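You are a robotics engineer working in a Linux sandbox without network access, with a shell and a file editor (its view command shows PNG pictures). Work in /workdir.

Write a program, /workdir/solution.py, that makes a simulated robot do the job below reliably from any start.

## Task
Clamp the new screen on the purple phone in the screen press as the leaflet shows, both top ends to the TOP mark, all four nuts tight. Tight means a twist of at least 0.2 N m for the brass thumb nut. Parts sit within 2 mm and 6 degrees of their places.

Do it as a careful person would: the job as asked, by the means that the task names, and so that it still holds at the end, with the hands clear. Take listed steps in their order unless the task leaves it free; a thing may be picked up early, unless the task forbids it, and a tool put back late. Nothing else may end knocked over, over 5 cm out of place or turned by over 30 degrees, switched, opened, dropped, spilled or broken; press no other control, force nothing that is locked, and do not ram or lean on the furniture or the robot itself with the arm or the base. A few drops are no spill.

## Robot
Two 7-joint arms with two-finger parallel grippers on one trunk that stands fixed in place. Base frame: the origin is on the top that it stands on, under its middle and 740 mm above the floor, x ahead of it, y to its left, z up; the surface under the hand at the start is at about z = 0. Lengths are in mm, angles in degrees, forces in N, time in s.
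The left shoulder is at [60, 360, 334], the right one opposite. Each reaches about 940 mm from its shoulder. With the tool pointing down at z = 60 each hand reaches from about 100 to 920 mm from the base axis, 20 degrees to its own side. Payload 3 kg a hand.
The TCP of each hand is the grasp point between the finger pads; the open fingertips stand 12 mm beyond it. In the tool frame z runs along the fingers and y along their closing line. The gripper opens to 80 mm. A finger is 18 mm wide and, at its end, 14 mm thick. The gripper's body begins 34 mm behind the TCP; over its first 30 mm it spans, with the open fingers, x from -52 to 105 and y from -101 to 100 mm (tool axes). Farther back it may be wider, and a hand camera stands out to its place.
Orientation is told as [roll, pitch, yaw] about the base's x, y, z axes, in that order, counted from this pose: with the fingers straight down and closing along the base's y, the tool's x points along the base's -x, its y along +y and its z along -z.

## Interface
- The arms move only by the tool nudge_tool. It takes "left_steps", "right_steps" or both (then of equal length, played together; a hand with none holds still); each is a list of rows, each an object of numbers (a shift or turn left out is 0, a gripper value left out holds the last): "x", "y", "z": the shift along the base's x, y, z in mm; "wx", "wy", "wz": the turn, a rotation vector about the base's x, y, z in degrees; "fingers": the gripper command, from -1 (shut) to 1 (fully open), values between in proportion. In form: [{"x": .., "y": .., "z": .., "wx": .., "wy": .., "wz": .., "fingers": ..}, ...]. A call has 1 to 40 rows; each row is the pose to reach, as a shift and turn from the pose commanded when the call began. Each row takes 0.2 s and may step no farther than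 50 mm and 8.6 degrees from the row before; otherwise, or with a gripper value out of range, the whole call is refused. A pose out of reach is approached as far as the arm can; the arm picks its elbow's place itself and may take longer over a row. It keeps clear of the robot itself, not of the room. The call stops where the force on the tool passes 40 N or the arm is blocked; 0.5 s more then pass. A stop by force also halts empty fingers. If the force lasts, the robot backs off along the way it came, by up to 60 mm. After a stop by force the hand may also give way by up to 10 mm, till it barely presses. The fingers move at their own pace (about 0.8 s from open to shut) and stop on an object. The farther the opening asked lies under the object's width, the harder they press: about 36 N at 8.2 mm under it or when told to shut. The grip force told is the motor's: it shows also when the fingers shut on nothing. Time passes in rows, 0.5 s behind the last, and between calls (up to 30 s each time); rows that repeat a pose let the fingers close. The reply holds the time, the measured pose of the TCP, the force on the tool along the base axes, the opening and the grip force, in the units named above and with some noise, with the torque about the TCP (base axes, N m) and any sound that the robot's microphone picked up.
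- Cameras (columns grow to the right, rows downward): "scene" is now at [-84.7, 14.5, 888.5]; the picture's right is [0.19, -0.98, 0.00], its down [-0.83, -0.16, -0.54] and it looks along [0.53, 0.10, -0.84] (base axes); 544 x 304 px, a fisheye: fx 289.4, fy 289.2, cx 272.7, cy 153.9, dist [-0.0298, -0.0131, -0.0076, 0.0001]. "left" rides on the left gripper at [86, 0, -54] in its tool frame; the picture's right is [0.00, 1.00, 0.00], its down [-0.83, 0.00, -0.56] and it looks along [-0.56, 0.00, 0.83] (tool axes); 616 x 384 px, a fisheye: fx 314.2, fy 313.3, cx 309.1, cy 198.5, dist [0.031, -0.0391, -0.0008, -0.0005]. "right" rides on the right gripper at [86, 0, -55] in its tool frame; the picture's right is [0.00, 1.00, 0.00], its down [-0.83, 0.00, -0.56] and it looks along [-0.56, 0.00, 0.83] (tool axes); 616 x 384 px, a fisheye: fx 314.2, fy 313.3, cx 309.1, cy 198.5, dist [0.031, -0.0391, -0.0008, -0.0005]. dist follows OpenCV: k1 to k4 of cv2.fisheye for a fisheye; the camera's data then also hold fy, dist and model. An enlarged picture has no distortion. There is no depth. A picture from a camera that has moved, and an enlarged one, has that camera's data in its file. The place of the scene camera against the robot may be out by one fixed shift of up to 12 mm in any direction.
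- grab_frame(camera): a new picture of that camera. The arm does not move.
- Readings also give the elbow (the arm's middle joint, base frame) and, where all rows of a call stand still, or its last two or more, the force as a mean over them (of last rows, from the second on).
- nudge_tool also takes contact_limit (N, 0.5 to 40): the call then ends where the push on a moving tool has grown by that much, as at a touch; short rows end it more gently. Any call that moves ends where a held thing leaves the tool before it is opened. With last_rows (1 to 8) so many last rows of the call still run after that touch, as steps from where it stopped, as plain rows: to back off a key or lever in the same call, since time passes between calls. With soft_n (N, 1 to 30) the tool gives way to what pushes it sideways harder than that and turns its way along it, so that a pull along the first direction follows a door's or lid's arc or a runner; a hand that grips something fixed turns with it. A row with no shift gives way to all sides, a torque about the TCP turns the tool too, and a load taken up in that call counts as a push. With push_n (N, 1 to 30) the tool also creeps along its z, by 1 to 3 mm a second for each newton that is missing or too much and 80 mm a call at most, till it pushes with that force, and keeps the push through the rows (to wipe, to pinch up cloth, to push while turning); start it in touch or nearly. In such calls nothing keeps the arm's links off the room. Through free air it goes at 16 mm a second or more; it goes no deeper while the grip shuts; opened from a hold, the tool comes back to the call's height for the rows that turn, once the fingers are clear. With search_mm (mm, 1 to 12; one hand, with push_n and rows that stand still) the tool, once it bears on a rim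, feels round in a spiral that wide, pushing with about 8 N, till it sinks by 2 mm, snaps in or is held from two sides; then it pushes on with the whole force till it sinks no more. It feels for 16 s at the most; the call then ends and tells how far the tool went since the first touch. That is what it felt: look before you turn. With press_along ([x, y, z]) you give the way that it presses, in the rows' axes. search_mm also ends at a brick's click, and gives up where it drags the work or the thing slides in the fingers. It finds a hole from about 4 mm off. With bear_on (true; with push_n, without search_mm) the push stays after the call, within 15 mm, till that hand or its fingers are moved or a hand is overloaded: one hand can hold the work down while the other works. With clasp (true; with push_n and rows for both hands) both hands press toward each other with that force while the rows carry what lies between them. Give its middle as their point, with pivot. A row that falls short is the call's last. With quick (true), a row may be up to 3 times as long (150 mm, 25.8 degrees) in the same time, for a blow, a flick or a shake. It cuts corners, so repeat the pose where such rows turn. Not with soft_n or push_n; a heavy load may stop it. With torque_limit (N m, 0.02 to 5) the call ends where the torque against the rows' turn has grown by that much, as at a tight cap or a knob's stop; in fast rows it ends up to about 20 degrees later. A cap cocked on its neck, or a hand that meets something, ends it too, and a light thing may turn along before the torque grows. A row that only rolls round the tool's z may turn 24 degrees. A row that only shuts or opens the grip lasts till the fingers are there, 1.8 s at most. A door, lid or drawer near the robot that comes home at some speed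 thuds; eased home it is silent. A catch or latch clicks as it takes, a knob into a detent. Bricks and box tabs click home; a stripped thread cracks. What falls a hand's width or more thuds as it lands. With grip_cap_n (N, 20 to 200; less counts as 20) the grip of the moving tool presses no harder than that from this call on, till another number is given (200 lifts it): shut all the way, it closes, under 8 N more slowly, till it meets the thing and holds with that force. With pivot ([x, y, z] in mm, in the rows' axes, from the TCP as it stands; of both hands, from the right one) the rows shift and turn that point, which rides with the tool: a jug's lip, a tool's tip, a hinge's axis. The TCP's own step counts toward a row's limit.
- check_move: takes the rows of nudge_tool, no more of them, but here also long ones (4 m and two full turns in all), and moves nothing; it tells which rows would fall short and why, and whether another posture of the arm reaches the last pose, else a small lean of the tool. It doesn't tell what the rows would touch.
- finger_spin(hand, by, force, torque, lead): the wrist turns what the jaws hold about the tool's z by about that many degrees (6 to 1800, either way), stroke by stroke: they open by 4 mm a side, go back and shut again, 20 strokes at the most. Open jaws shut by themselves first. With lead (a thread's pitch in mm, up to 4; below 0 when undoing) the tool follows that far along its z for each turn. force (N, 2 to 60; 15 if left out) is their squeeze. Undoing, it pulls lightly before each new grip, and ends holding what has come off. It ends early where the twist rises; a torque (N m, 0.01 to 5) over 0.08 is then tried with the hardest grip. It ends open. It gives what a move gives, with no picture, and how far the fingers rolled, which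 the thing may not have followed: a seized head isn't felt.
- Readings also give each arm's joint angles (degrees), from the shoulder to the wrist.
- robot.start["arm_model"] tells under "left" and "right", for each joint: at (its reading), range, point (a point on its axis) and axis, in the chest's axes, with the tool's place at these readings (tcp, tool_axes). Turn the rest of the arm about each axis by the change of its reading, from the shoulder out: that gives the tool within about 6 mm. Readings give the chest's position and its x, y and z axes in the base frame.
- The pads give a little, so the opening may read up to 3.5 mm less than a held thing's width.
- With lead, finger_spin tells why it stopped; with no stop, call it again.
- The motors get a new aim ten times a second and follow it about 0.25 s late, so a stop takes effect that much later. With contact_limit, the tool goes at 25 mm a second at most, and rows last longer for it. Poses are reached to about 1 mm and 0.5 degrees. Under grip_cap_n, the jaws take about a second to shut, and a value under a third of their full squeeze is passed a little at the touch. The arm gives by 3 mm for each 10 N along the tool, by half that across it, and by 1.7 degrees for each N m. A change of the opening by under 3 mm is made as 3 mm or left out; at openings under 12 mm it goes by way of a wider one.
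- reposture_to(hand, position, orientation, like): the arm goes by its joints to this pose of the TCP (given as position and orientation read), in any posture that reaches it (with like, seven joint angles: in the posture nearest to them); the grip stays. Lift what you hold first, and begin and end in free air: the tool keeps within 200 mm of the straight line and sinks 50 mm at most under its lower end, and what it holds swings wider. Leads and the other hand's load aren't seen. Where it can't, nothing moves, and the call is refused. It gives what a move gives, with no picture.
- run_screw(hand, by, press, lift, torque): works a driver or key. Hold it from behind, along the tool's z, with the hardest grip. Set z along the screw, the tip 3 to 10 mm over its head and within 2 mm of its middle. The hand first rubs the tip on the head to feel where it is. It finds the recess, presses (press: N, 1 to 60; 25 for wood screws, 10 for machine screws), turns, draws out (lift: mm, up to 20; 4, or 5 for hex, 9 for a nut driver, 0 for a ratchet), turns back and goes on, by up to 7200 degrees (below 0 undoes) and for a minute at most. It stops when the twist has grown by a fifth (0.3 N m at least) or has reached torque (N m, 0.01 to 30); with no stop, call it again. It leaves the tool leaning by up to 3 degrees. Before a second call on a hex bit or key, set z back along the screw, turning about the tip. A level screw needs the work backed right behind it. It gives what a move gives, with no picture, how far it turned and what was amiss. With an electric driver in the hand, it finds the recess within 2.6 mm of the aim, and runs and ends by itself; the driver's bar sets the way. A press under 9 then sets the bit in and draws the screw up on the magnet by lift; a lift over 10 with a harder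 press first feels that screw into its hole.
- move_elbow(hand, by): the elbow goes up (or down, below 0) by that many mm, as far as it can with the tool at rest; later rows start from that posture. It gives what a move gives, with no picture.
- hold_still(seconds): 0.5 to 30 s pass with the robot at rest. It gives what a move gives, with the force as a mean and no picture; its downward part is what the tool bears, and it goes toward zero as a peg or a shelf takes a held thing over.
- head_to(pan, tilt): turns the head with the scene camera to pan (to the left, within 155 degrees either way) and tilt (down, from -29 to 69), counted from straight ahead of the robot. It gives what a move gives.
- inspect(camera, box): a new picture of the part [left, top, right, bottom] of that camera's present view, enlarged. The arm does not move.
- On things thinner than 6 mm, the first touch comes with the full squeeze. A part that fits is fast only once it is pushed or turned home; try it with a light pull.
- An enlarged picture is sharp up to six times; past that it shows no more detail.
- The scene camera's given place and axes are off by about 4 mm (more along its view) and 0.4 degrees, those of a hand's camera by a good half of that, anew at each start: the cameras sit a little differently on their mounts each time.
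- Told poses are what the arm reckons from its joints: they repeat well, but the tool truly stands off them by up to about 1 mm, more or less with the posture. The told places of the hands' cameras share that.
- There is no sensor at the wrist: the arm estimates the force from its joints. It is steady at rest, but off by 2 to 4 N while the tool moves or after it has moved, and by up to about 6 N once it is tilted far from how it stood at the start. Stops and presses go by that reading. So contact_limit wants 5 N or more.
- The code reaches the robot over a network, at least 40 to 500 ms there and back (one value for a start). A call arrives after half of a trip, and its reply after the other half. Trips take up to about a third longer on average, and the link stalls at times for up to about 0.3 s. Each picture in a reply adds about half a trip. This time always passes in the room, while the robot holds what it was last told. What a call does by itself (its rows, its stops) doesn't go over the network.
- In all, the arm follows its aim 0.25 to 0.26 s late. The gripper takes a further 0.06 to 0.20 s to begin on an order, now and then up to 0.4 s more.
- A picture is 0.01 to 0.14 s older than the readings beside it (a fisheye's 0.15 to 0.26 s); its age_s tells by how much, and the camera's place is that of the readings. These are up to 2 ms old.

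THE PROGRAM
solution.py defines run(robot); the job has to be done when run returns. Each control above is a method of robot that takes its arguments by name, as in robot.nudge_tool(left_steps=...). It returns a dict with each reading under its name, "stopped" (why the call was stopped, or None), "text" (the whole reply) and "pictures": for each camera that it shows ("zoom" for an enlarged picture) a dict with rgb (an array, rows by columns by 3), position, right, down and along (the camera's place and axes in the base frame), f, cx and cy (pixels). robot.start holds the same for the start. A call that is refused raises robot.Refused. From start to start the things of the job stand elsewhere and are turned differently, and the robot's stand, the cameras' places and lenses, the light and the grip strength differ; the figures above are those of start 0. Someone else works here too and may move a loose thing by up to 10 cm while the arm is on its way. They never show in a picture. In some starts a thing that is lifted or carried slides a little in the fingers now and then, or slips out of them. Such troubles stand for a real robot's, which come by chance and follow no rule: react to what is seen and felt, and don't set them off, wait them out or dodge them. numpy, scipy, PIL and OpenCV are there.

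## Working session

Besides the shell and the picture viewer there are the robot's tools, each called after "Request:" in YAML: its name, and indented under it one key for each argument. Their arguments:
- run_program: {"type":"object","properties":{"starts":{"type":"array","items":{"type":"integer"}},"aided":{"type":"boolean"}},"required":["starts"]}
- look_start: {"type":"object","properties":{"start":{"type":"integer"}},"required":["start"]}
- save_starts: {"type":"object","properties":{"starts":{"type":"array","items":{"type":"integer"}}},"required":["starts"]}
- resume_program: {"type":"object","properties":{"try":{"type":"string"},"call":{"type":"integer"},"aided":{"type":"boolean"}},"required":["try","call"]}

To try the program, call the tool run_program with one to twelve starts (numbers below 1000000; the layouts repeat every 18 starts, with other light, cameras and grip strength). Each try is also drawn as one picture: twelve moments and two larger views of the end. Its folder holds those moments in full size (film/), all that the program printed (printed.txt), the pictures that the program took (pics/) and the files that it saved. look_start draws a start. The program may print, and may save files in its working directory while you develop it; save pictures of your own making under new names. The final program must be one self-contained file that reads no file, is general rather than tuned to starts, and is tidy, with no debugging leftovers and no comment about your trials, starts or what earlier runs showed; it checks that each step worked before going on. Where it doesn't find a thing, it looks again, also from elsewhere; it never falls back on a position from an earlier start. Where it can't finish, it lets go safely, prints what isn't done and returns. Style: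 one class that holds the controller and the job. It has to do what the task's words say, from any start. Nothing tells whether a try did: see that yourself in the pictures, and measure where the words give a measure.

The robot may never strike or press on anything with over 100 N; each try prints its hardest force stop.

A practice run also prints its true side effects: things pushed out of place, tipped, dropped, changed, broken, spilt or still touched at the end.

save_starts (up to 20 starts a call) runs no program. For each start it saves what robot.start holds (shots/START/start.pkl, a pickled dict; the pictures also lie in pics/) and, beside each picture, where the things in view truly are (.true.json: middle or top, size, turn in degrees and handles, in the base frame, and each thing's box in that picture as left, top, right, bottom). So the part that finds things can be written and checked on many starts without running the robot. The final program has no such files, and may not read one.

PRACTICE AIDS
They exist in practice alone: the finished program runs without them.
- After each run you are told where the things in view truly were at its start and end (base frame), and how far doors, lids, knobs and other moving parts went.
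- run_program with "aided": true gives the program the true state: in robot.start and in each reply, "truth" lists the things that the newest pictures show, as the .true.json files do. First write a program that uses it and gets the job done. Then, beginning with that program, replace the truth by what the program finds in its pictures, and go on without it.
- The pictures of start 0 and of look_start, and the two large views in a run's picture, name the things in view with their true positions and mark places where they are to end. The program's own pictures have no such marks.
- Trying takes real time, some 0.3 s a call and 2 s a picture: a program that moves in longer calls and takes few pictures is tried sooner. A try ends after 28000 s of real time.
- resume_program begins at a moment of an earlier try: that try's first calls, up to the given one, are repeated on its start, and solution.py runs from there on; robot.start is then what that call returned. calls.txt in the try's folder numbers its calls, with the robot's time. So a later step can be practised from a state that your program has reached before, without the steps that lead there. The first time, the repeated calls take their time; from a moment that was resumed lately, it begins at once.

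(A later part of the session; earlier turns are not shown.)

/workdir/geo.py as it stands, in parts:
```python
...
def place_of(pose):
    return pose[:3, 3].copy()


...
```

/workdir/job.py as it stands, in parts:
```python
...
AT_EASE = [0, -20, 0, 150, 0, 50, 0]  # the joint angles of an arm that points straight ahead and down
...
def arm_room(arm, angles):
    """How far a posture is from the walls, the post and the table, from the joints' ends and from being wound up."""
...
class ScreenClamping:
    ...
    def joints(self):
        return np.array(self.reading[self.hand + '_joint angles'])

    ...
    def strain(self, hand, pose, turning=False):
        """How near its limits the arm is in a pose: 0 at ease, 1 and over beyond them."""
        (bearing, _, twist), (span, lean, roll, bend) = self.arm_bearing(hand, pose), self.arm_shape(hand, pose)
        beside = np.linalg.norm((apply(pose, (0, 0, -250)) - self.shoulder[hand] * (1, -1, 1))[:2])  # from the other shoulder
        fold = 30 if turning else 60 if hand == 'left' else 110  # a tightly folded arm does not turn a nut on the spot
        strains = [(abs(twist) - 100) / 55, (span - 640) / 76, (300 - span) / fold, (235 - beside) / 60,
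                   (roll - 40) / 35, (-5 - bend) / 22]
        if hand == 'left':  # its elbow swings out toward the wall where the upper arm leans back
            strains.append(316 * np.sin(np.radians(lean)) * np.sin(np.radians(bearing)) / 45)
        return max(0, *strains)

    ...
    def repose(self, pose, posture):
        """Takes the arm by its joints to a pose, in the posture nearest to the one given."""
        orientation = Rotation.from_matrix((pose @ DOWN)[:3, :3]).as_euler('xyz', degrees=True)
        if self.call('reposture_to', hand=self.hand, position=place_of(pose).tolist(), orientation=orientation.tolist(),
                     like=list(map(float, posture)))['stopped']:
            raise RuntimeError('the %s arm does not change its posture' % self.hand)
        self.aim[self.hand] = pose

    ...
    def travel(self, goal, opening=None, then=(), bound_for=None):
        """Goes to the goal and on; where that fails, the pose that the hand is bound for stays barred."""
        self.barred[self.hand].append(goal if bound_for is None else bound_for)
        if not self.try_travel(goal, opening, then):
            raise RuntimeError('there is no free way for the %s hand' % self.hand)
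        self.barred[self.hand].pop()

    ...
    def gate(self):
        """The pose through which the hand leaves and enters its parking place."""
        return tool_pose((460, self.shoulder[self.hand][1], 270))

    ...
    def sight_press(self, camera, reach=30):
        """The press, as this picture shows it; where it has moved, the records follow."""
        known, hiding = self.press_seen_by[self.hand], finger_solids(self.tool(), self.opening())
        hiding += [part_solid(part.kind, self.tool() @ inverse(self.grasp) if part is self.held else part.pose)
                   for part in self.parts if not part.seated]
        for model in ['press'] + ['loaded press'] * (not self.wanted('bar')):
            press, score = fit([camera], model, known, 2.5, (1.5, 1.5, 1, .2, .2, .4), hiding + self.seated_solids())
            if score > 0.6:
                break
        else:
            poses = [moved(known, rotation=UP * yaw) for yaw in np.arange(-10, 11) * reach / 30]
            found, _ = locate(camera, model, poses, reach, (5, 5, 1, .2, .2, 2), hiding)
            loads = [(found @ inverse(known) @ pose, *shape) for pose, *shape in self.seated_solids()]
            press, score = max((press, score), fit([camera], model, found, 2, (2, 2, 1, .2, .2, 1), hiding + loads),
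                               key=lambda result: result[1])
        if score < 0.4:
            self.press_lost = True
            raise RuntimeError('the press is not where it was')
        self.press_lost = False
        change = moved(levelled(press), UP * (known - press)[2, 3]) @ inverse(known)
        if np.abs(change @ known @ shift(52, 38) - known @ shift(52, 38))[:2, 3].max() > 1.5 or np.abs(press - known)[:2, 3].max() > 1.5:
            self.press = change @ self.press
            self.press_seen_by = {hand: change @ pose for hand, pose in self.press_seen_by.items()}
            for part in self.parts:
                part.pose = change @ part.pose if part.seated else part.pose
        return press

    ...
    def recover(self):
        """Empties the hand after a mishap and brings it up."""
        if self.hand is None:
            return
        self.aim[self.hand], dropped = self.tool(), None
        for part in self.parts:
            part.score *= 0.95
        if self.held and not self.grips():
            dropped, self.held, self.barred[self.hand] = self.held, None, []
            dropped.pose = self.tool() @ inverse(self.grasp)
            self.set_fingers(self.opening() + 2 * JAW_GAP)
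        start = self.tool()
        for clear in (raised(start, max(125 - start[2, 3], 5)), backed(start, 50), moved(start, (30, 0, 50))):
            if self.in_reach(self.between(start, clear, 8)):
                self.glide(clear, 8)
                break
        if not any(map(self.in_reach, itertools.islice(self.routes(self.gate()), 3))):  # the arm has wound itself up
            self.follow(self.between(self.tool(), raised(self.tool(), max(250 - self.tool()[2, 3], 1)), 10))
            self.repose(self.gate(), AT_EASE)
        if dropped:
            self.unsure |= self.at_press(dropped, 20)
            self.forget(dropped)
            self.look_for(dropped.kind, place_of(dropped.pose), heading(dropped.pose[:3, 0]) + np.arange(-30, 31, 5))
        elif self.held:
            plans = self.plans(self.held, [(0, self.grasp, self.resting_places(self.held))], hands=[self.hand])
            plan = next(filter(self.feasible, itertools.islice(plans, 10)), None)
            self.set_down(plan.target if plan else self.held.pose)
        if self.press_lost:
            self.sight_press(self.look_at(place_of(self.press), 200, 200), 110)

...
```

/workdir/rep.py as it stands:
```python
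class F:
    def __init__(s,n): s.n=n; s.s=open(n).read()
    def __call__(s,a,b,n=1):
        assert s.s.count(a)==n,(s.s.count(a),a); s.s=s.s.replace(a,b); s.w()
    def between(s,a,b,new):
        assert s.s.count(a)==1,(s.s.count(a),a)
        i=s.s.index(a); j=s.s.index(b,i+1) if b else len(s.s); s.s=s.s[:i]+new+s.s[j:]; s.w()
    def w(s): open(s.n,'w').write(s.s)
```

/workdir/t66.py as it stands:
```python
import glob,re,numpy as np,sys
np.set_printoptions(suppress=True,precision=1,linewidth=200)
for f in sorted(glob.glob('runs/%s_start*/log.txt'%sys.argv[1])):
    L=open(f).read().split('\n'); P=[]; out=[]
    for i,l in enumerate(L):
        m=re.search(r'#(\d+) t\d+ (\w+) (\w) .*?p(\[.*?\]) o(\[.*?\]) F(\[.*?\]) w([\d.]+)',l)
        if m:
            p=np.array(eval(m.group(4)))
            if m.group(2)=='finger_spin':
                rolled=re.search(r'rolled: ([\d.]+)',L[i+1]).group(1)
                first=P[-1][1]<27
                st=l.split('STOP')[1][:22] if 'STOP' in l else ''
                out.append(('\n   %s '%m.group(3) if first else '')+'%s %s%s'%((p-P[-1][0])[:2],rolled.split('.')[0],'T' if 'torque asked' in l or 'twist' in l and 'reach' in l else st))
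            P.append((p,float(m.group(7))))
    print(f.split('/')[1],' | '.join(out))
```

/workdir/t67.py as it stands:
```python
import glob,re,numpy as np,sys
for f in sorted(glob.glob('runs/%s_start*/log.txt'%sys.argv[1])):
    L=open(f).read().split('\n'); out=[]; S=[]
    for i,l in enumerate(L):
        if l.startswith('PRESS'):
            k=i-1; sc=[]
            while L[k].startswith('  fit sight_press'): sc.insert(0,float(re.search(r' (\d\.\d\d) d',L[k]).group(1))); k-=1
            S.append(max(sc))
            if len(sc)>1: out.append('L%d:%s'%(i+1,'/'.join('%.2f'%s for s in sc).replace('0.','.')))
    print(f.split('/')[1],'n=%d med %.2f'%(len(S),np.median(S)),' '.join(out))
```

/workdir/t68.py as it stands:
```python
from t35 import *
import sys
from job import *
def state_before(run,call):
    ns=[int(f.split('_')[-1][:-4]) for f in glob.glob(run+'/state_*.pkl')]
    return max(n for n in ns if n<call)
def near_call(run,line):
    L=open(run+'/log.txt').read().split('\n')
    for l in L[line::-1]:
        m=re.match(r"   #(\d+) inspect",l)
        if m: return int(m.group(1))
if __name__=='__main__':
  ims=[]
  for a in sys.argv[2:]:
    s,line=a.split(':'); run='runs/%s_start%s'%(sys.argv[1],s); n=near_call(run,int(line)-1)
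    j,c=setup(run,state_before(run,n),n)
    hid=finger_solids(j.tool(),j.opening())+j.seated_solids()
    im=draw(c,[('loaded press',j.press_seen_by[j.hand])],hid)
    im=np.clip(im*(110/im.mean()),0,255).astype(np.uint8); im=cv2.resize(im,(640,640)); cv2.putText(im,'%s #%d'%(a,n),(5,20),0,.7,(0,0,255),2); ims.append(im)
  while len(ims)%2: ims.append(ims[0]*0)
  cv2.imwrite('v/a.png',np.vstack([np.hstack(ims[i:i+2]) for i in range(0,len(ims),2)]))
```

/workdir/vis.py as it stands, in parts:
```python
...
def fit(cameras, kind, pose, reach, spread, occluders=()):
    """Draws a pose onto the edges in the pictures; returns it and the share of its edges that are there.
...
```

```bash
cd /workdir && sed -n 1,260p vis.py
```

```text
from geo import *
# -------------------------------------------------------------------------------------------- vision


def make_camera(picture):
    """A picture with its lens and its pose (x right, y down, z along the view)."""
    pose = pose_of(picture['position'], [picture[axis] for axis in ('right', 'down', 'along')])
    return SimpleNamespace(pose=pose, focus=np.array([picture['f'], picture.get('fy', picture['f'])]),
                           centre=np.array([picture['cx'], picture['cy']]), fisheye=picture.get('dist'),
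                           image=cv2.GaussianBlur(np.asarray(picture['rgb'], np.float32), (0, 0), 0.8))


def posed(camera, pose):
    return SimpleNamespace(**{**vars(camera), 'pose': pose})


def project(camera, points):
    local = (np.asarray(points, float) - camera.pose[:3, 3]) @ camera.pose[:3, :3]
    if camera.fisheye is None:
        scale = 1 / np.maximum(local[..., 2], 1e-3)
    else:
        radius = np.hypot(local[..., 0], local[..., 1])
        theta = np.arctan2(radius, local[..., 2])
        scale = theta * np.polyval(np.r_[camera.fisheye[::-1], 1], np.minimum(theta, 1.3) ** 2) / np.maximum(radius, 1e-9)
    return local[..., :2] * scale[..., None] * camera.focus + camera.centre


def in_picture(camera, pixels, margin=2):
    return ((pixels >= margin) & (pixels <= np.array(camera.image.shape[1::-1]) - 1 - margin)).all(-1)


def in_view(camera, place, occluders):
    return in_picture(camera, project(camera, place), 40) and not hidden(place[None], place_of(camera.pose), occluders)[0]


def sample(camera, pixels):
    pixels = pixels.astype(np.float32)
    return cv2.remap(camera.image, pixels[..., 0], pixels[..., 1], cv2.INTER_LINEAR, borderMode=cv2.BORDER_REPLICATE)


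def drop_to(eye, points, z):
    """Where the lines of sight through the points meet the height z."""
    return eye + (points - eye) * ((z - eye[2]) / (points[..., 2:] - eye[2]))


def top_view(camera, centre, half, step):
    """The picture laid onto the level plane through centre: rows along x, columns along y."""
    i, j = np.ceil(np.asarray(half) / step * np.ones(2)).astype(int)
    xs, ys = np.meshgrid(np.arange(-i, i + 1) * step, np.arange(-j, j + 1) * step, indexing='ij')
    points = np.stack([xs, ys, np.zeros_like(xs)], -1) + centre
    pixels = project(camera, points)
    blur = 0.35 * step * camera.focus[0] / np.linalg.norm(camera.pose[:3, 3] - centre)
    if blur > 0.8:
        camera = SimpleNamespace(image=cv2.GaussianBlur(camera.image, (0, 0), blur))
    return sample(camera, pixels), points, in_picture(camera, pixels)


def colour_mask(colour, image):
    red, green, blue = np.moveaxis(image + 3, -1, 0)
    if colour == 'red':
        return (red > 1.6 * green) & (red > 1.55 * blue) & (blue > 0.6 * green)
    if colour == 'yellow':
        return ((blue < 0.46 * green) | (green > 225) & (blue < 0.8 * green)) & (red < 1.75 * green) & (red > 0.9 * green)
    if colour == 'purple':
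        return (blue > 1.35 * green) & (red > 1.08 * green)
    if colour == 'green':
        return (green > 1.4 * red) & (green > 1.12 * blue)
    return np.max([red, green, blue], 0) < 1.42 * np.min([red, green, blue], 0)


COLOUR = {'phone': 'purple', 'screen': 'grey', 'pad': 'yellow', 'bar': 'red', 'sleeve': 'grey', 'washer': 'grey',
          'nut': 'yellow', 'squeezed pad': 'yellow'}
SEEN, SURE = 0.5, 0.66  # the least score of a fit that counts, and of one that is acted on
NEAR, FAR = (10, 10, 3, 6, 6, 5), (10, 10, 2, 1, 1, 5)  # how freely a resting part is fitted, from a hand and from the head
YAWS = np.arange(-5, 6, 2.5)


# An edge model has a row for each sample: its point, its tangent, and the normals of the wall and the cap that meet there.
def line(start, end, count, wall=(0, 0, 0), cap=UP):
    start, end = np.array(start, float), np.array(end, float)
    points = start + (np.arange(count)[:, None] + 0.5) / count * (end - start)
    return np.stack(np.broadcast_arrays(points, unit(end - start), np.array(wall, float), np.array(cap, float)), 1)


def circle(radius, z, count, cap=1, wall=1, x=0., y=0.):
    around = (np.arange(count) + 0.5) * 2 * np.pi / count
    out = np.stack([np.cos(around), np.sin(around), np.zeros(count)], 1)
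    return np.stack(np.broadcast_arrays(out * radius + (x, y, z), np.cross(UP, out), out * wall, UP * cap), 1)


def rectangle(half_x, half_y, z, corner, counts, cap=1, middle=(0, 0)):
    x, y = half_x - corner, half_y - corner
    edges = np.concatenate([edge for s in (-1, 1) for edge in (
        line((-x, s * half_y, z), (x, s * half_y, z), counts[0], (0, s, 0), UP * cap),
        line((s * half_x, -y, z), (s * half_x, y, z), counts[1], (s, 0, 0), UP * cap))])
    edges[:, 0, :2] += middle
    return edges


def edge_model(kind):
    """The sharp edges of a thing, and its cylinders (x, y, radius, lower z, upper z)."""
    if kind == 'leaflet':
        half, rise = LEAFLET_WIDTH / 2, 110 * np.array([np.cos(np.radians(LEAFLET_SLOPE)), 0, np.sin(np.radians(LEAFLET_SLOPE))])
        return np.concatenate([line((0, -half, 0), (0, half, 0), 30)]
                              + [line((0, y, 0), rise + (0, y, 0), 18) for y in (-half, half)]), []
    if kind == 'press':
        edges = [rectangle(59, 26, 0, 2, (20, 10)), rectangle(94.5, 67.4, PLATE_TOP, 8, (16, 12))]
        for x, y in STUDS:
            i, j = np.sign(x), np.sign(y)
            edges += [circle(2, STUD_TOP, 8, x=x, y=y),
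                      line((71.3 * i, 36.5 * j, GUIDE_TOP), (71.3 * i, 21.5 * j, GUIDE_TOP), 5, cap=(-i, 0, 0)),
                      line((70.5 * i, 37.2 * j, GUIDE_TOP), (55.5 * i, 37.2 * j, GUIDE_TOP), 5, cap=(0, -j, 0)),
                      line((71.3 * i, 36.5 * j, PLATE_TOP), (71.3 * i, 21.5 * j, PLATE_TOP), 5, cap=(i, 0, 0)),
                      line((70.5 * i, 37.2 * j, PLATE_TOP), (55.5 * i, 37.2 * j, PLATE_TOP), 5, cap=(0, j, 0))]
        return np.concatenate(edges), [(x, y, 2.97, 12, 41) for x, y in STUDS]
    if kind == 'loaded press':  # with its bars on
        (edges, cylinders), bar = edge_model('press'), edge_model('bar')[0] @ turn(z=-90)[:3, :3]
        return np.concatenate([edges] + [bar + np.outer((1, 0, 0, 0), (x, 0, PLATE_TOP + 27)) for x in (-38, 38)]), cylinders
    length, width, height, corner = SIZE[kind]
    top = height / 2
    if kind in ROUND:
        radius = corner * {'nut': 0.98, 'sleeve': 1.005, 'washer': 0.995}[kind]
        bottom = top - NUT_HEAD if kind == 'nut' else -top
        edges = [circle(radius, top, 36), circle(radius, bottom, 36, -1),
                 circle(BORE[kind], top, 20, 1, 0), circle(BORE[kind], -top, 20, -1, 0)]
        edges += [circle(NUT_HUB, -top, 20, -1, 0)] * (kind == 'nut')
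        return np.concatenate(edges), [] if kind == 'washer' else [(0, 0, radius, bottom, top)]
    rim = top - (kind == 'phone')  # the phone's edges are bevelled
    edges = [rectangle(length / 2, width / 2, rim * cap, corner + 1, (20, 8), cap) for cap in (1, -1)]
    edges += [rectangle(x, y, top, 1.5, (int(x / 3), int(y / 1.5)), middle=middle) for middle, x, y in MARKINGS.get(kind, ())]
    if kind == 'bar':
        edges += [circle(BORE[kind], top * cap, 12, cap, 0, x) for cap in (1, -1) for x in (-52, 52)]
    return np.concatenate(edges), []


EDGES = {kind: edge_model(kind) for kind in (*SIZE, 'press', 'loaded press', 'leaflet')}


def visible_edges(kind, pose, eye, occluders=()):
    """Points and tangents, in the thing's frame, of the edges that the eye sees."""
    edges, cylinders = EDGES[kind]
    local_eye = apply(inverse(pose), eye)
    facing = np.einsum('nkj,nj->nk', edges[:, 2:], unit(local_eye - edges[:, 0]))
    seen = [edges[facing.max(1) > np.where(edges[:, 2].any(1), 0, 0.12)]]
    for x, y, radius, low, high in cylinders:
        toward = (local_eye - (x, y, 0)) * (1, 1, 0)
        if np.linalg.norm(toward) > 0.2 * np.linalg.norm(local_eye):
            lean = radius / np.linalg.norm(toward)
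            for side in (-1, 1):
                foot = (x, y, 0) + radius * (lean * unit(toward) + side * np.sqrt(1 - lean ** 2) * np.cross(UP, unit(toward)))
                seen.append(line(foot + UP * low, foot + UP * high, 16 if kind == 'sleeve' else 8))
    seen = np.concatenate(seen)
    seen = seen[~hidden(apply(pose, seen[:, 0]), eye, occluders)]
    return seen[:, 0], seen[:, 1]


def shown_share(camera, kind, pose, occluders):
    """How much of a thing's outline the occluders leave to be seen."""
    eye = place_of(camera.pose)
    return len(visible_edges(kind, pose, eye, occluders)[0]) / len(visible_edges(kind, pose, eye)[0])


def match_edges(camera, pose, points, tangents, reach):
    """For each edge sample the picture's edge across it: pixel, normal and strength (0 where there is none)."""
    pixels = project(camera, apply(pose, points))
    along = unit(project(camera, apply(pose, points + 0.1 * tangents)) - pixels)
    normals = along[:, ::-1] * (-1, 1)
    offsets = np.arange(-np.ceil(reach) - 1, np.ceil(reach) + 1.1, 0.5)
    across = pixels[:, None] + offsets[:, None] * normals[:, None]
    profile = np.mean([sample(camera, across + k * along[:, None]) for k in (-2, -1, 0, 1, 2)], 0)
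    contrast = np.linalg.norm(profile[:, 4:] - profile[:, :-4], axis=2) / np.sqrt(profile[:, 2:-2].mean(2) + 10)
    before, here, after = contrast[:, :-2], contrast[:, 1:-1], contrast[:, 2:]
    nearness = np.exp(-(offsets[3:-3] / reach) ** 2 * 1.5)
    merit = np.where((here >= before) & (here > after) & (here > 0.35), here / (here + 1.2) * nearness, 0)
    rows, best = np.arange(len(points)), merit.argmax(1)
    before, here, after = before[rows, best], here[rows, best], after[rows, best]
    offset = offsets[best + 3] + 0.25 * (before - after) / np.minimum(before - 2 * here + after, -1e-6)
    strength = np.where((merit[rows, best] > 0) & in_picture(camera, pixels, 4), np.minimum(here / 1.0, 1), 0)
    return pixels + normals * np.clip(offset, -reach, reach)[:, None], normals, strength


def fit(cameras, kind, pose, reach, spread, occluders=()):
    """Draws a pose onto the edges in the pictures; returns it and the share of its edges that are there.

    reach is how far off the edges may be, spread how far the pose may be: along and about x, y and z.
    """
    start, stiffness = pose, 1 / np.asarray(spread, float) ** 2
    scales = [camera.focus[0] / np.linalg.norm(place_of(camera.pose) - place_of(pose)) for camera in cameras]
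    score = 0
    for share in (1, 0.7, 0.5, 0.3, 0.15, 0):
        if share in (1, 0.5, 0.15):
            models = [visible_edges(kind, pose, place_of(camera.pose), occluders) for camera in cameras]
        found = [(camera, points, max(2.5, share * reach * scale), *match_edges(camera, pose, points, tangents, max(2.5, share * reach * scale)))
                 for camera, scale, (points, tangents) in zip(cameras, scales, models) if len(points)]
        if not found:
            return start, 0

        def errors(trial):
            return np.concatenate([((project(c, apply(trial, p)) - q) * n).sum(1) for c, p, _, q, n, _ in found])

        strength = np.concatenate([f[5] for f in found])
        tolerance = np.concatenate([np.full(len(f[1]), f[2] / 3) for f in found])
        for _ in range(3):
            error = errors(pose)
            slope = np.stack([errors(moved(pose, d[:3], d[3:])) - error for d in np.eye(6) * 0.01], 1) / 0.01
            weight = strength / (1 + (error / tolerance) ** 2) / (2 * tolerance) ** 2
            drift = np.r_[place_of(pose) - place_of(start), rotation_between(start, pose)]
            step = -np.linalg.solve(slope.T @ (slope * weight[:, None]) + np.diag(stiffness),
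                                    slope.T @ (weight * error) + stiffness * drift)
            pose = moved(pose, step[:3], step[3:])
        framed = np.concatenate([in_picture(f[0], f[3], 4) for f in found])
        slack = np.concatenate([np.full(len(f[1]), max(1.0, 0.3 * scale)) for f, scale in zip(found, scales)])
        score = (strength * np.exp(-0.5 * (errors(pose) / slack) ** 2)).sum() / max(framed.sum(), 0.6 * len(framed), 25)
    return pose, float(score)


def slide_templates(camera, kind, poses, radius, step, occluders=()):
    """Slides each pose level through the picture, by up to radius; returns (merit, best place), the best first."""
    eye = place_of(camera.pose)
    centre = np.mean([place_of(pose) for pose in poses], 0)
    templates = []
    for pose in poses:
        points, tangents = visible_edges(kind, pose, eye, occluders)
        flat = drop_to(eye, apply(pose, points), centre[2])
        along = drop_to(eye, apply(pose, points + 0.1 * tangents), centre[2]) - flat
        bins = np.round(np.arctan2(along[:, 0], -along[:, 1]) / np.pi * 8).astype(int) % 8
        templates.append((np.round((flat - centre)[:, :2] / step).astype(int), bins))
    slide = int(np.ceil(radius / step))
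    half = min(max(np.abs(cells).max(initial=0) for cells, _ in templates), 300) + slide + 1
    image, _, valid = top_view(camera, centre, half * step, step)
    middle = image.shape[0] // 2
    image = np.sqrt(image + 10)
    by_x, by_y = cv2.Sobel(image, -1, 0, 1), cv2.Sobel(image, -1, 1, 0)
    total = np.sqrt((by_x ** 2 + by_y ** 2).sum(2)) + 1e-6
    response = []
    for direction in np.arange(8) * np.pi / 8:
        part = np.linalg.norm(by_x * np.cos(direction) + by_y * np.sin(direction), axis=2)
        edge = (part / total) ** 8 * total ** 2 / (total ** 2 + 2.5 ** 2) * valid
        response.append(cv2.GaussianBlur(cv2.dilate(edge.astype(np.float32), np.ones((3, 3))), (0, 0), 0.7))
    results = []
    for pose, (cells, bins) in zip(poses, templates):
        merit = np.zeros((2 * slide + 1,) * 2, np.float32)
        for (i, j), k in zip(cells + middle, bins):
            if slide <= min(i, j) and max(i, j) + slide < image.shape[0]:
                merit += response[k][i - slide:i + slide + 1, j - slide:j + slide + 1]
        best = np.array(np.unravel_index(merit.argmax(), merit.shape)) - slide
        results.append((merit.max() / max(len(cells), 25), shift(*best * step * (eye[2] - pose[2, 3]) / (eye[2] - centre[2])) @ pose))
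    return sorted(results, key=lambda result: -result[0])


def colour_share(camera, kind, pose, occluders=()):
    """How much of a part's upper side has the part's colours."""
    def share(colour, points, otherwise=0):
        points = apply(pose, list(points))
        pixels = project(camera, points)
        seen = in_picture(camera, pixels) & ~hidden(points, eye, occluders)
        return colour_mask(colour, sample(camera, pixels[None])[0])[seen].mean() if seen.any() else otherwise

    half, eye = np.array(SIZE[kind][:3]) / 2, place_of(camera.pose)
    ring = circle(1, 0, 24)[:, 0]
```

```bash
cd /workdir && python t67.py 030; python t68.py 030 358:611 198:724 281:713 358:932; cat t23.py | head -40
```

```text
030_start198 n=52 med 0.83 L575:.60/.63 L626:.59/.63 L634:.56/.61 L642:.58/.63 L706:.53/.63 L715:.38/.54/.55 L724:.52/.53/.62
030_start218 n=54 med 0.82 L563:.56/.67 L571:.53/.63 L579:.50/.64 L697:.52/.69 L705:.53/.68 L713:.48/.66 L810:.59/.83
030_start239 n=54 med 0.86 
030_start262 n=58 med 0.83 
030_start281 n=53 med 0.83 L600:.59/.56/.45 L713:.52/.57/.74 L728:.50/.67
030_start301 n=54 med 0.80 L587:.51/.54/.52 L596:.50/.55/.50 L605:.52/.53/.50 L874:.56/.75
030_start320 n=54 med 0.83 L976:.52/.63 L984:.50/.72 L992:.50/.70
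030_start339 n=53 med 0.81 
030_start358 n=61 med 0.79 L611:.53/.52/.53 L620:.44/.53/.50 L629:.41/.54/.51 L643:.24/.26/.79 L742:.56/.64 L750:.51/.62 L758:.51/.62 L932:.35/.54/.58
030_start361 n=54 med 0.83 L570:.58/.69
030_start381 n=53 med 0.82 L746:.55/.65 L754:.55/.60 L762:.55/.64
030_start405 n=56 med 0.81 L556:.56/.63
from st import *
from dv import *
import re,vis
def pic_of(run,call):
    # picture file for a call number
    calls=[l.split() for l in open(run+'/calls.txt') if l[0].isdigit()]
    k=sum(c[3]=='inspect' for c in calls if int(c[0])<=call)
    return sorted(glob.glob(run+'/pics/*zoom.png'),key=lambda f:int(f.split('/')[-1].split('_')[0]))[k-1]
if __name__=='__main__':
    run='runs/020_start3'
    j=state(run+'/state_93.pkl')
    c=cam(pic_of(run,86)); c=posed(c,c.pose@j.mount_error['right'])
    L=[l for l in open(run+'/log.txt') if '#85 ' in l][0]
    p,o=[eval(x) for x in re.search(r'p(\[.*?\]) o(\[.*?\])',L).groups()]
    tool=tool_pose(p,o[2],o[1],o[0]); fr=tool@DOWN
    pose=fr@shift(-0.4,-0.2,-9.4)
    im=draw(c,[('pad',pose)],finger_solids(tool,48)); cv2.imwrite('v/a.png',cv2.resize(im,None,fx=2,fy=2,interpolation=cv2.INTER_CUBIC))
```

View /workdir/v/a.png

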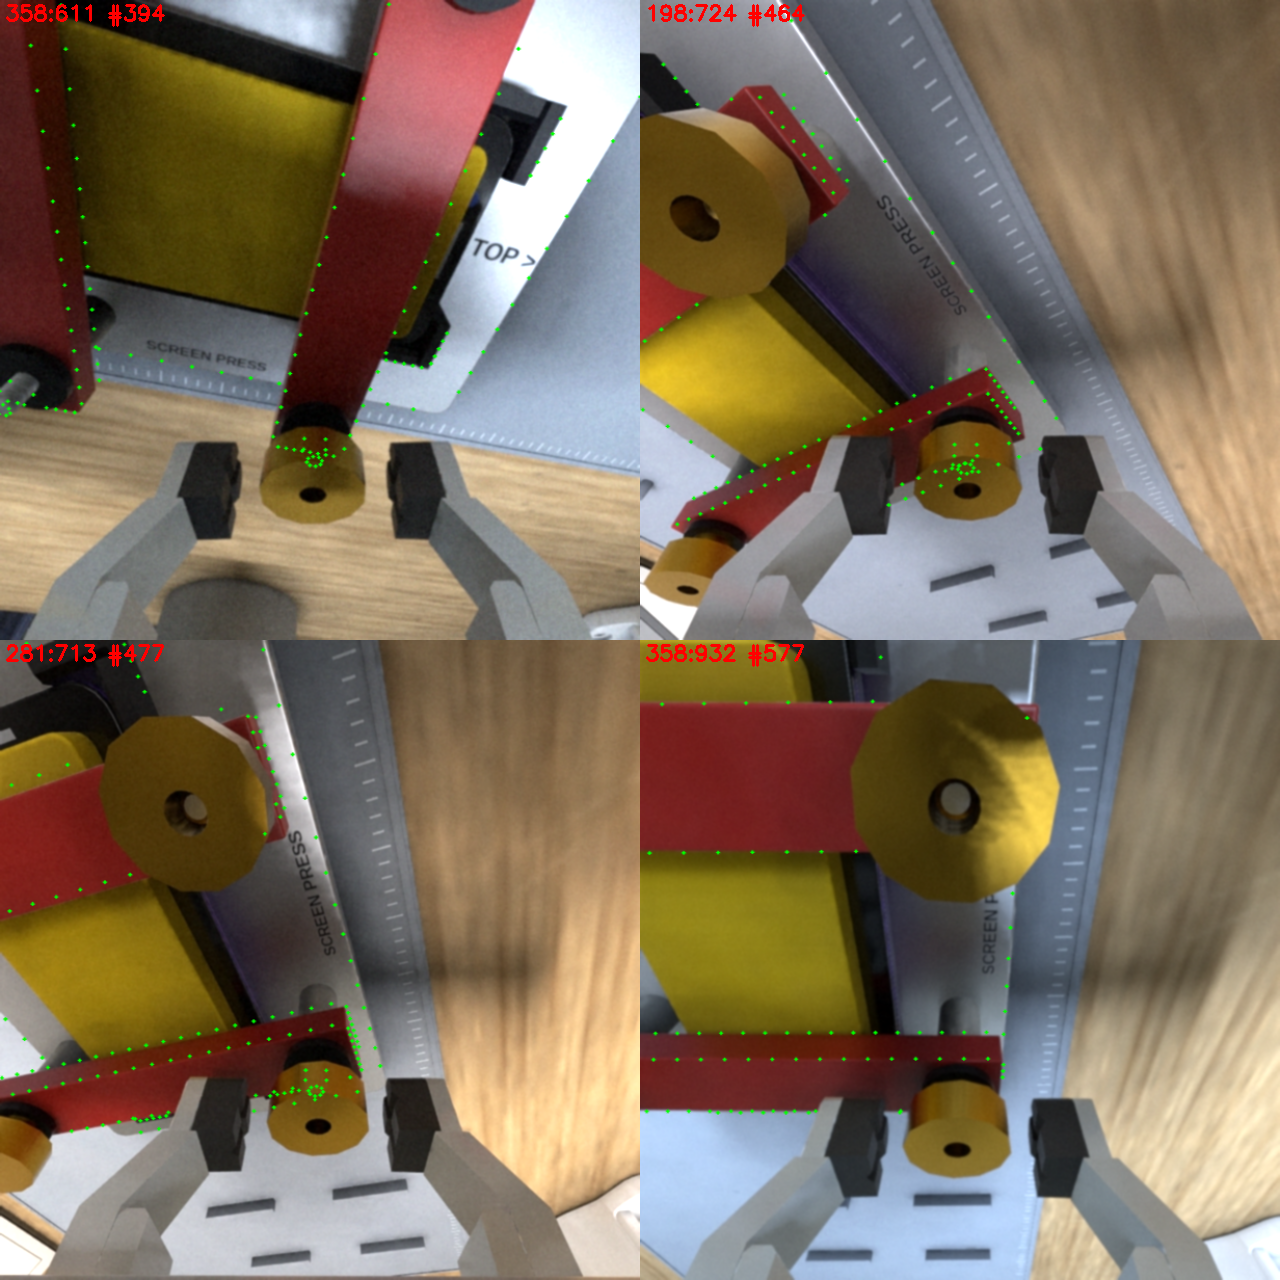

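```bash
cd /workdir && python - <<'E'
from rep import F
f=F('job.py')
f("""            press, score = max((press, score), fit([camera], model, found, 2, (2, 2, 1, .2, .2, 1), hiding + loads),
                               key=lambda result: result[1])
""","""            found, better = fit([camera], model, found, 2, (2, 2, 1, .2, .2, 1), hiding + loads)
            if better > score + min(0.02 * np.linalg.norm(place_of(found - press)), 0.15):  # the farther off, the clearer it must be
                press, score = found, better
""")
f("60 if hand == 'left' else 110","60 if hand == 'left' else 85")
f("""            self.repose(self.gate(), AT_EASE)
""","""            self.repose(self.gate(), AT_EASE)
        elif arm_room(self.arms[self.hand], self.joints()) < 0:
            self.travel(self.gate())
""")
E
sed -n 1,80p fake.py; grep -n "" runs/030_start358/log.txt | sed -n '606,660p' | cut -c1-220
```

```text
"""kinematics-only stand-in for the robot: fake.py SEED PDROP starts..."""
from st import *
import job,sys,glob,collections
class Refused(Exception): pass
class Robot:
    Refused=Refused
    def __init__(s,n):
        s.start=pickle.load(open('shots/%d/start.pkl'%n,'rb')); s.arm={h:make_arm(s.start,h) for h in HANDS}
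        s.q={h:np.array(s.start[h+'_joint angles']) for h in HANDS}; s.aim={h:s.fk(h) for h in HANDS}; s.w={h:80 for h in HANDS}
        s.n=collections.Counter(); s.worst=collections.defaultdict(lambda:-1e9); s.start.update(s.reply())
    def fk(s,h,q=None): return arm_joints(s.arm[h],s.q[h] if q is None else q)[2]
    def reply(s,stopped=None):
        r={'stopped':stopped}
        for h in HANDS:
            p=s.fk(h); r.update({h+'_position':place_of(p).tolist(),h+'_orientation':Rotation.from_matrix((p@DOWN)[:3,:3]).as_euler('xyz',degrees=True).tolist(),h+'_grip_width':s.w[h],h+'_joint angles':s.q[h].tolist()})
        return r
    def go(s,k,real):
        h='left' if 'left_steps' in k else 'right'; q=s.q[h]; a=s.aim[h]; short=False; arm=s.arm[h]; last=np.zeros(6)
        for r in k[h+'_steps']:
            v=np.array([r[x] for x in('x','y','z','wx','wy','wz')])
            if real:
                assert np.linalg.norm((v-last)[:3])<=50.01,'long row'
            n=1 if real else int(max(np.linalg.norm((v-last)[:3])/40,np.linalg.norm((v-last)[3:])/8))+1
            for u in np.linspace(last,v,n+1)[1:]:
                p=moved(a,u[:3],u[3:]); q=np.clip(tracked(arm,q,p),*arm.range.T)
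            last=v; short|=np.linalg.norm(place_of(s.fk(h,q)-p))>3
            if real:
                if 'fingers' in r: s.w[h]=max((r['fingers']+1)*40,s.width())
                P=arm_joints(arm,q)[0]
                for key,val in dict(q3=abs(q[2]),q5=abs(q[4]),ely=abs(P[3][1]),post=-distance(POST,P[3]),wz=-P[4][2]).items(): s.worst[key]=max(s.worst[key],val)
        if real: s.q[h]=q; s.aim[h]=p
        return h,short
    def nudge_tool(s,**k): s.n['nudge']+=1; s.go(k,True); return s.reply()
    def check_move(s,**k):
        s.n['check']+=1; h,short=s.go(k,False); return {h+' hand would fall short':1} if short else {}
    def reposture_to(s,hand,position,orientation,like):
        s.n['repose']+=1; p=tool_pose(position,*orientation[::-1]); q=np.array(like,float)
        if like==AT_EASE: s.n['UNFOLD']+=1
        for _ in range(6): q=tracked(s.arm[hand],q,p)
        s.q[hand]=q; s.aim[hand]=p; return s.reply()
class J(ScreenClamping):
    def zoom(s,*a): return None
    def take_stock(s,*a): return []
    def examine(s,part,like):
        s.look_at(place_of(part.pose),95 if part.kind in ROUND else 120,60,moved(like,rotation=UP*100*s.troubles)); return part
    def sight_again(s,part): s.target=part; return part.pose
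    def pick(s,plan): s.plan=plan; s.robot.n['direct' if plan.direct else 'stage']+=1; s.robot.width=lambda:grip_width(plan.part.kind,plan.grasp)-1; super().pick(plan)
    def sight_in_hand(s,c): pass
    def sight_press(s,*a): return s.press
    def check_washer(s,*a): pass
    def calibrate(s,h): s.use(h); s.press_seen_by[h]=s.press
    def get_bearings(s):
        for s.hand in sorted(HANDS,key=lambda hand:-abs(s.tool(hand)[1,3])): s.park()
        s.calibrate('right'); return True
    def spin(s,seat,height): s.held=None; s.set_fingers(38); s.back_out(); return True
    def sight_seat(s,kind,seat,others,aside=0):
        s.look_at(place_of(s.press@seat),85 if kind in ROUND else 115,110,moved(s.tool(),rotation=UP*aside))
        return np.eye(4) if any(p.kind==kind and np.linalg.norm(place_of(p.pose-s.press@seat))<9 for p in s.parts) else None
    def rest(s,part,place,tilt,yaw):
        k=part.kind; p=turn(z=yaw)@(turn(y=tilt) if k in ROUND else turn(x=tilt))
        part.pose=shift(*place[:2],s.floors(k,True,place)[-1]*(k not in RIBS)+s.floor_at(place)*(k in RIBS)-height_span(k,p)[0])@p
    def set_down(s,target):
        p=s.held; super().set_down(target); t=angle(p.pose[:3,2],UP); k=p.kind
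        if k in MARKINGS: return
        rest=0 if t<({'washer':70,'sleeve':25,'nut':35}.get(k,60)) or k!='nut' and t>(115 if k not in ROUND else 155) else 180 if t>135 and k=='nut' else 90
        s.rest(p,place_of(p.pose),rest,heading(p.pose[:3,2] if k in ROUND else p.pose[:3,0]))
    def drag_out(s,p):
        s.robot.n['drag']+=1; s.robot.width=lambda:0; super().drag_out(p); q=moved(p.pose,s.dragged[-1]/2); s.rest(p,place_of(q),90*round(angle(q[:3,2],UP)/90),heading(q[:3,2] if p.kind in ROUND else q[:3,0]))
    def seat_part(s,seat):
        p=s.held
        if p.kind in ROUND and rng.random()<PDROP*{'nut':1,'washer':.3,'sleeve':.4}[p.kind]:
            while 1:
                place=apply(s.press,(rng.uniform(-220,220),rng.uniform(-140,160),0))
                s.rest(p,place,rng.choice({'nut':(0,90,180),'washer':(0,),'sleeve':(90,)}[p.kind]),rng.uniform(0,360))
                if p.pose[2,3]<30 and clearance([raised(p.pose,.3)],part_balls(p.kind,np.eye(4)),s.obstacles(p))>-.5: break
            s.held=None; s.robot.n['drop']+=1; s.set_fingers(40); LOG.append('drop %s %s'%(p.kind,desc(p.pose))); raise RuntimeError('drop')
        super().seat_part(seat)
def world(n):
    f=[f for r in('027','022','020') for f in sorted(glob.glob('runs/%s_start%d/state_*.pkl'%(r,n)),key=lambda f:int(f.split('_')[-1][:-4]))[1:2]][0]
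    return state(f)
606:      TEXT ['fingers rolled: 720.0', 'strokes: 6']
607:   #394 inspect {'camera': 'left', 'box': [116, 0, 500, 384]}
608:  fit sight_press press 0.53 d[ 0.14  0.05 -0.11] r[-0.01 -0.01 -0.09]
609:  fit sight_press loaded press 0.52 d[0.34 0.44 0.32] r[-0.08 -0.1   0.08]
610:  fit sight_press loaded press 0.53 d[0.09 0.18 0.58] r[0.09 0.01 0.16]
611:PRESS d[0.   0.   0.77] r[0.01 0.09 0.  ]
612:   #395 t604 nudge_tool l {'contact_limit': 8} p[248.7, -1.5, 70.3] o[0.1, -0.2, -165.7] F[0.8, 0.6, 0.5] w39.6 g0 el[178, 263, 623] q7=-83 q4=153 q3=35
613:FELT d[ 0.31  0.21 -0.84] r[-0.15  0.17  0.1 ]
614:   #396 t654 finger_spin l  p[260.4, -1.8, 68.8] o[0.1, 0.3, -165.8] F[0.5, 0.3, 1.4] w36.6 g0 el[198, 272, 617] q7=-78 q4=151 q3=40
615:      TEXT ['fingers rolled: 720.0', 'strokes: 6']
616:   #397 inspect {'camera': 'left', 'box': [116, 0, 500, 384]}
617:  fit sight_press press 0.44 d[-0.33  0.38  0.54] r[-0.   -0.03 -0.09]
618:  fit sight_press loaded press 0.53 d[-0.28  0.38  0.73] r[ 0.1  -0.02 -0.06]
619:  fit sight_press loaded press 0.50 d[0.19 0.14 0.17] r[ 0.05 -0.02 -0.14]
620:PRESS d[-0.28  0.38  0.73] r[ 0.1  -0.02 -0.06]
621:   #398 t657 nudge_tool l {'contact_limit': 8} p[247.8, -1.1, 68.8] o[0.0, -0.1, -165.8] F[0.9, 0.1, 1.7] w36.6 g0 el[193, 271, 619] q7=-77 q4=152 q3=41
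622:FELT d[-0.16  0.26 -0.14] r[-0.02  0.1   0.  ]
623:   #399 t707 finger_spin l  p[258.7, -1.5, 68.7] o[-0.4, 0.0, -166.3] F[0.8, 0.8, 0.0] w36.6 g0 el[205, 277, 615] q7=-77 q4=151 q3=44
624:      TEXT ['fingers rolled: 720.0', 'strokes: 6']
625:   #400 inspect {'camera': 'left', 'box': [116, 0, 500, 384]}
626:  fit sight_press press 0.41 d[-0.05  0.67  0.6 ] r[ 0.03  0.02 -0.14]
627:  fit sight_press loaded press 0.54 d[-0.08  0.66  0.72] r[ 0.12  0.08 -0.16]
628:  fit sight_press loaded press 0.51 d[0.75 0.05 0.15] r[ 0.08 -0.03 -0.1 ]
629:PRESS d[-0.08  0.66  0.72] r[ 0.12  0.08 -0.16]
630:   #401 t709 nudge_tool l {'contact_limit': 8} p[247.6, -0.8, 66.9] o[0.1, 0.0, -166.3] F[1.5, 0.0, 1.6] w36.6 g0 el[201, 275, 616] q7=-75 q4=152 q3=43
631:FELT d[-0.59  0.2  -0.11] r[-0.1  -0.02  0.  ]
632:   #402 t724 finger_spin l  p[240.9, -8.7, 68.2] o[-0.1, -0.5, -158.6] F[-0.9, 1.1, 1.8] w37.0 g0 el[198, 270, 616] q7=-68 q4=151 q3=43 STOP it turns too hard, or the strokes slip, at about 0.22 N m
633:      TEXT ['fingers rolled: 46.0', 'strokes: 2', 'stopped: it turns too hard, or the strokes slip, at about 0.22 N m']
634:   #403 t725 reposture_to l  p[241.2, -8.7, 67.8] o[-0.2, -0.5, -158.6] F[0.1, 0.4, 2.1] w37.0 g0 el[173, 254, 621] q7=-77 q4=152 q3=31
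635:   #404 t727 reposture_to l  p[241.3, -8.7, 68.2] o[-0.1, -0.5, -158.6] F[0.0, 0.1, 1.5] w37.0 g0 el[151, 242, 625] q7=-85 q4=153 q3=18
636:   #405 t728 reposture_to l  p[241.2, -9.0, 68.5] o[-0.1, -0.5, -158.6] F[0.3, -0.2, 0.9] w37.0 g0 el[131, 232, 626] q7=-93 q4=153 q3=5
637:   #406 t730 nudge_tool l  p[241.3, -9.3, 94.7] o[-0.1, -0.5, -158.6] F[-0.6, 0.6, 0.2] w37.0 g0 el[118, 254, 638] q7=-94 q4=154 q3=6
638:   #408 t732 nudge_tool l  p[249.6, -1.6, 142.3] o[0.1, -0.1, -165.1] F[0.2, 0.1, 0.1] w79.9 g0 el[91, 297, 653] q7=-104 q4=155 q3=7
639:   #409 inspect {'camera': 'left', 'box': [116, 0, 500, 384]}
640:  fit sight_press press 0.24 d[ 0.28 -0.27  0.68] r[ 0.05 -0.02  0.23]
641:  fit sight_press loaded press 0.26 d[-0.23  0.34  0.22] r[-0.02 -0.01 -0.03]
642:  fit sight_press loaded press 0.79 d[-0.36  0.04 -0.11] r[-0.07  0.01 -0.01]
643:PRESS d[-0.    0.   -0.25] r[-0.19  0.01 -0.  ]
644:   #410 inspect {'camera': 'left', 'box': [206, 69, 405, 268]}
645:SEAT nut d[-0.3  -0.14  0.07] r[-0.01 -0.27 -0.11]
646:===== g ['nut', array([-38.,  52.])] call 410
647:   #412 t737 nudge_tool l  p[371.0, -114.1, 105.4] o[0.0, 0.3, -29.8] F[-0.3, 0.3, 1.0] w79.9 g0 el[154, 180, 590] q7=22 q4=123 q3=-9
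648:   #413 inspect {'camera': 'left', 'box': [199, 69, 417, 287]}
649:  fit in_order nut 0.66 d[ 0.07 -0.07 -0.23] r[ 0.41 -0.46  0.12]
650:  fit in_order nut 0.90 d[-0.01  0.    0.02] r[-0.01  0.03  0.11]
651:STOCK 0.1s 
652:     nut [ 370.02 -115.33   10.5 ] yaw 1.3 tilt 0.0 1.00
653:PLAN True nut direct left cost 0.31 pick [ 370.02 -115.33   18.3 ] yaw -163.7 lean [-0.  0.] put [365.82  76.72  65.3 ] yaw -165.9 lean [-0.  0.]
654:   #417 t743 nudge_tool l  p[369.8, -115.7, 49.5] o[-0.3, -0.2, -163.7] F[-0.3, 0.9, 2.1] w33.3 g0 el[222, 188, 559] q7=-96 q4=122 q3=14
655:   #418 inspect {'camera': 'left', 'box': [220, 158, 396, 334]}
656:  fit sight_again nut 0.83 d[-0.05 -0.13  0.3 ] r[0. 0. 0.]
657:  fit sight_again nut 0.90 d[ 0.01 -0.12  0.01] r[-0.    0.01 -0.  ]
658:   #419 t747 nudge_tool l {'contact_limit': 8} p[370.0, -115.4, 18.6] o[-0.2, -0.2, -163.6] F[0.2, 1.1, 1.7] w33.3 g0 el[233, 175, 541] q7=-95 q4=120 q3=12
659:FELT d[-0.11  0.15  0.3 ] r[0.14 0.25 0.09]
660:   #420 t748 nudge_tool l {'grip_cap_n': 200} p[370.0, -115.3, 18.5] o[0.2, -0.3, -163.6] F[0.3, 0.5, 1.1] w25.1 g31 el[233, 176, 541] q7=-95 q4=121 q3=13
```

```bash
cd /workdir && (OMP_NUM_THREADS=1 nohup python fake.py 1 0 0 1 2 3 4 5 6 7 8 9 10 11 12 13 14 15 16 17 > fake_a.txt 2>&1 &) ; python t66.py 030 | cut -c1-420 | head -60
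```

```text
030_start198 
   l [0.8 0.3] 720 | [0.8 1.4] 720 | [0.3 1.7] 674T | 
   r [-0.8  0. ] 720 | [0.5 0.4] 720 | [-0.2  0.2] 720 | [-0.5  0.5] 2T | 
   r [0.3 0.1] 720 | [1. 0.] 720 | [1.3 0.2] 720 | [0.7 0.9] 52T | 
   r [0.5 0. ] 720 | [0.9 0. ] 720 | [-0.1 -0.4] 701T | [-0.5  1. ] 194T | [0.  0.4] 1T | [0.7 3.1] 252T | [-0.7  0.5] 39T
030_start218 
   l [-0.5  0.4] 720 | [-1.9  1.5] 720 | [0.  1.4] 720 | [-0.5  0.3] 2T | 
   l [-0.9  0.4] 720 | [-0.7  1.6] 720 | [-0.9  1. ] 720 | [-0.1  0.4] 2T | 
   r [ 0.1 -0.2] 720 | [-0.3 -0.5] 720 | [ 0.  -0.4] 720 | [0.9 0. ] 1T | 
   r [0.8 0. ] 720 | [ 0.6 -0.1] 720 | [0.5 0.1] 720 | [0.3 0.4] 11T | [ 1.4 -0.4] 171T | [-0.2  0.7] 185T | [0.6 0.2] 232T | [ 0.  -0.9] 96T
030_start239 
   l [ 0.  -0.4] 720 | [ 0.8 -1.4] 720 | [ 0.4 -0.3] 720 | [-0.1 -1. ] 21T | 
   l [-0.1  0.2] 720 | [-0.6 -0.8] 720 | [-0.6 -1.2] 720 | [ 0.4 -2. ] 11T | 
   r [-1.1 -0.1] 720 | [0.  0.1] 720 | [-0.1 -0.1] 720 | [-0.2  0. ] 63T | 
   r [-0.4  0.1] 720 | [-0.8  0.1] 720 | [-0.6 -0.1] 720 | [0. 0.] 11T | [-0.1 -0.3] 63T | [-1.1  0.3] 2T | [ 0.  -0.7] 45T | [-1.2 -0.2] 226T
030_start262 
   l [ 0.6 -0.2] 720 | [1.  0.9] 720 | [0.5 1.2] 720 | [-0.1  1.9] 2T | 
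   l [ 1.2 -0.1] 720 | [0.1 1.1] 720 | [0.3 1.3] 720 | [0.6 0.9] 1T | 
   l [0.4 0. ] 720 | [0.1 0.9] 720 | [0.1 1.6] 674T | 
   l [ 1.7 -2.3] 100 the grip shut on noth | [0.7 1.1] 64T | [0.1 1. ] 302T | [0.2 0.2] 2T | [0.5 0.8] 720 | [0.3 2.7] 720 | [-1.4  0.8] 696T | [-0.6 -0.3] 454T
030_start281 
   l [-1.7  0.1] 720 | [0.  1.1] 720 | [-0.8  0.2] 720 | [0.1 0.5] 12T | 
   l [-0.4  0. ] 720 | [-1.1 -0.1] 720 | [-1.5  0.4] 720 | [0.7 0. ] 2T | 
   r [-0.3  0. ] 720 | [-0.8 -0.4] 720 | [-0.1 -0.8] 720 | [-0.5 -0.3] 21T | 
   r [0.5 0.2] 720 | [ 0.2 -0.3] 720 | [-0.1  0. ] 695T | [0.2 0.5] 2T | [ 0.1 -0.4] 39T | [0. 0.] 489T | [-0.9 -1.4] 227T
030_start301 
   l [0.1 0. ] 720 | [-0.8  1. ] 720 | [0.1 1.5] 720 | [-0.4  1. ] 52T | 
   l [0.2 0.1] 720 | [-0.2  1.7] 720 | [-0.3  1.5] 720 | [0.5 0.6] 2T | 
   l [-0.5  0.3] 720 | [-0.6  1.8] 720 | [-0.8  2. ] 720 | [1.  1.1] 2T | 
   r [ 0.2 -0.1] 720 | [0.4 0.5] 720 | [-0.1  0.1] 720 | [0.2 0.1] 11T | [-0.4  1.1] 194T | [-0.3  1.2] 279T | [-0.3  1.4] 259T | [-0.2  1.4] 252T
030_start320 
   l [-1.5 -0.2] 720 | [-0.7  0.1] 720 | [-0.9  0. ] 720 | [-0.1  0. ] 45T | 
   l [-0.9  0.5] 720 | [-1.1  0.2] 720 | [-2.1 -0.1] 720 | [-0.9 -1.6] 21T | 
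   r [-1.1  0.1] 720 | [-0.9 -0.3] 720 | [-0.8  0.7] 720 | [-1.1  0.8] 41T | 
   l [-0.8  0.4] 720 | [-2.1  0.1] 720 | [-1.9 -0.1] 720 | [-1.8  0.5] 95T | [-1.5  0.9] 578T | [-1.3 -0.2] 493T | [-0.3 -0.1] 308T | [-1.2  0.3] 358T
030_start339 
   l [0.2 0.2] 720 | [-0.1  1.5] 720 | [0.9 0. ] 720 | [0.7 0.9] 2T | 
   l [0.1 0.2] 720 | [-0.1  1.6] 720 | [-0.5  0.9] 687T | 
   r [ 0.3 -0.8] 720 | [ 0.5 -0.1] 720 | [-1.1 -0.1] 720 | [ 0.6 -1.1] 12T | 
   r [ 0.1 -0.1] 720 | [-0.7  0. ] 720 | [-0.4  0. ] 720 | [-0.1 -0.2] 12T | [-0.5 -0.1] 11T | [0.7 0.1] 195T | [0.9 0.8] 321T | [0.5 1.4] 375T
030_start358 
   l [-0.3 -0.2] 720 | [11.7 -0.3] 720 | [10.9 -0.4] 720 | [-6.7 -7.9] 46 it turns too hard, or | 
   l [0.3 0.2] 720 | [ 0.7 -0.5] 720 | [ 0.2 -0.7] 720 | [0.3 0.2] 21T | 
   r [-0.2  0.2] 720 | [ 0.3 -0.1] 720 | [0.2 0. ] 720 | [ 0.4 -0.7] 382T | 
   r [-0.6  0. ] 720 | [ 0.2 -0.1] 720 | [-0.4 -0.6] 720 | [ 0.7 -1.5] 2T | [-0.6  0.2] 720 | [-0.5 -0.3] 151T | [ 0.4 -0.3] 720 | [ 0.8 -1.4] 720 | [ 0.8 -1.2] 720 | [-0.5 -0.8] 690T | [0.7 1.1] 443 | [ 0.  -0.5] 88T | [-0.7 -1. ] 258T
030_start361 
   l [-0.8 -0.5] 720 | [-1.2  1.3] 720 | [0.1 2. ] 720 | [-0.7  1.4] 556T | 
   l [-0.4  0.2] 720 | [-0.1  1.1] 720 | [-0.1  1.4] 720 | [-0.6  1.1] 22T | 
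   l [-1.6  0.6] 720 | [-0.4  1.1] 720 | [0.2 1.5] 720 | [0.  0.7] 17T | 
   r [-0.1  0.4] 720 | [-0.4  0.5] 720 | [ 0.3 -0.1] 720 | [-0.3  0. ] 12T | [0.3 1.6] 633T | [-1.1 -0.2] 45T | [-0.9  1.1] 235T | [-0.5  1. ] 229T
030_start381 
   l [-1.3  0. ] 720 | [-0.9  1.8] 720 | [0.3 1.8] 720 | [0.4 1.2] 2T | 
   l [0.1 0. ] 720 | [-0.7  1.4] 720 | [-0.9  1.1] 696T | 
   r [-0.7  0.1] 720 | [-0.1  0.3] 720 | [-0.3  0.4] 720 | [0.3 0.4] 46T | 
   r [0.  0.1] 720 | [-0.4  0.2] 720 | [0.6 0.4] 720 | [-0.2  0.4] 2T | [ 0.9 -0.6] 491T | [-0.5  0.1] 224T | [-0.3  0.2] 184T | [-0.9  0.2] 195T
030_start405 
   l [1.1 0.7] 720 | [ 0.2 -0.1] 720 | [ 0.6 -0.7] 720 | [ 0.2 -0.2] 1T | 
   l [0.9 0.3] 720 | [-0.5 -0.8] 720 | [-0.5 -0.8] 720 | [ 0.5 -0.8] 11T | 
   r [ 0.  -0.2] 720 | [-1.2 -0.5] 720 | [-0.9 -0.9] 720 | [ 0.3 -0.7] 2T | 
   l [0.7 0.3] 720 | [-0.4 -0.5] 720 | [ 0.1 -0.6] 720 | [ 0.5 -0.1] 21T | [1.5 0. ] 195T | [0.4 0. ] 1T | [ 0.8 -0.3] 194T | [-0.3 -1.4] 185T | [ 0.1 -0.7] 210T
```

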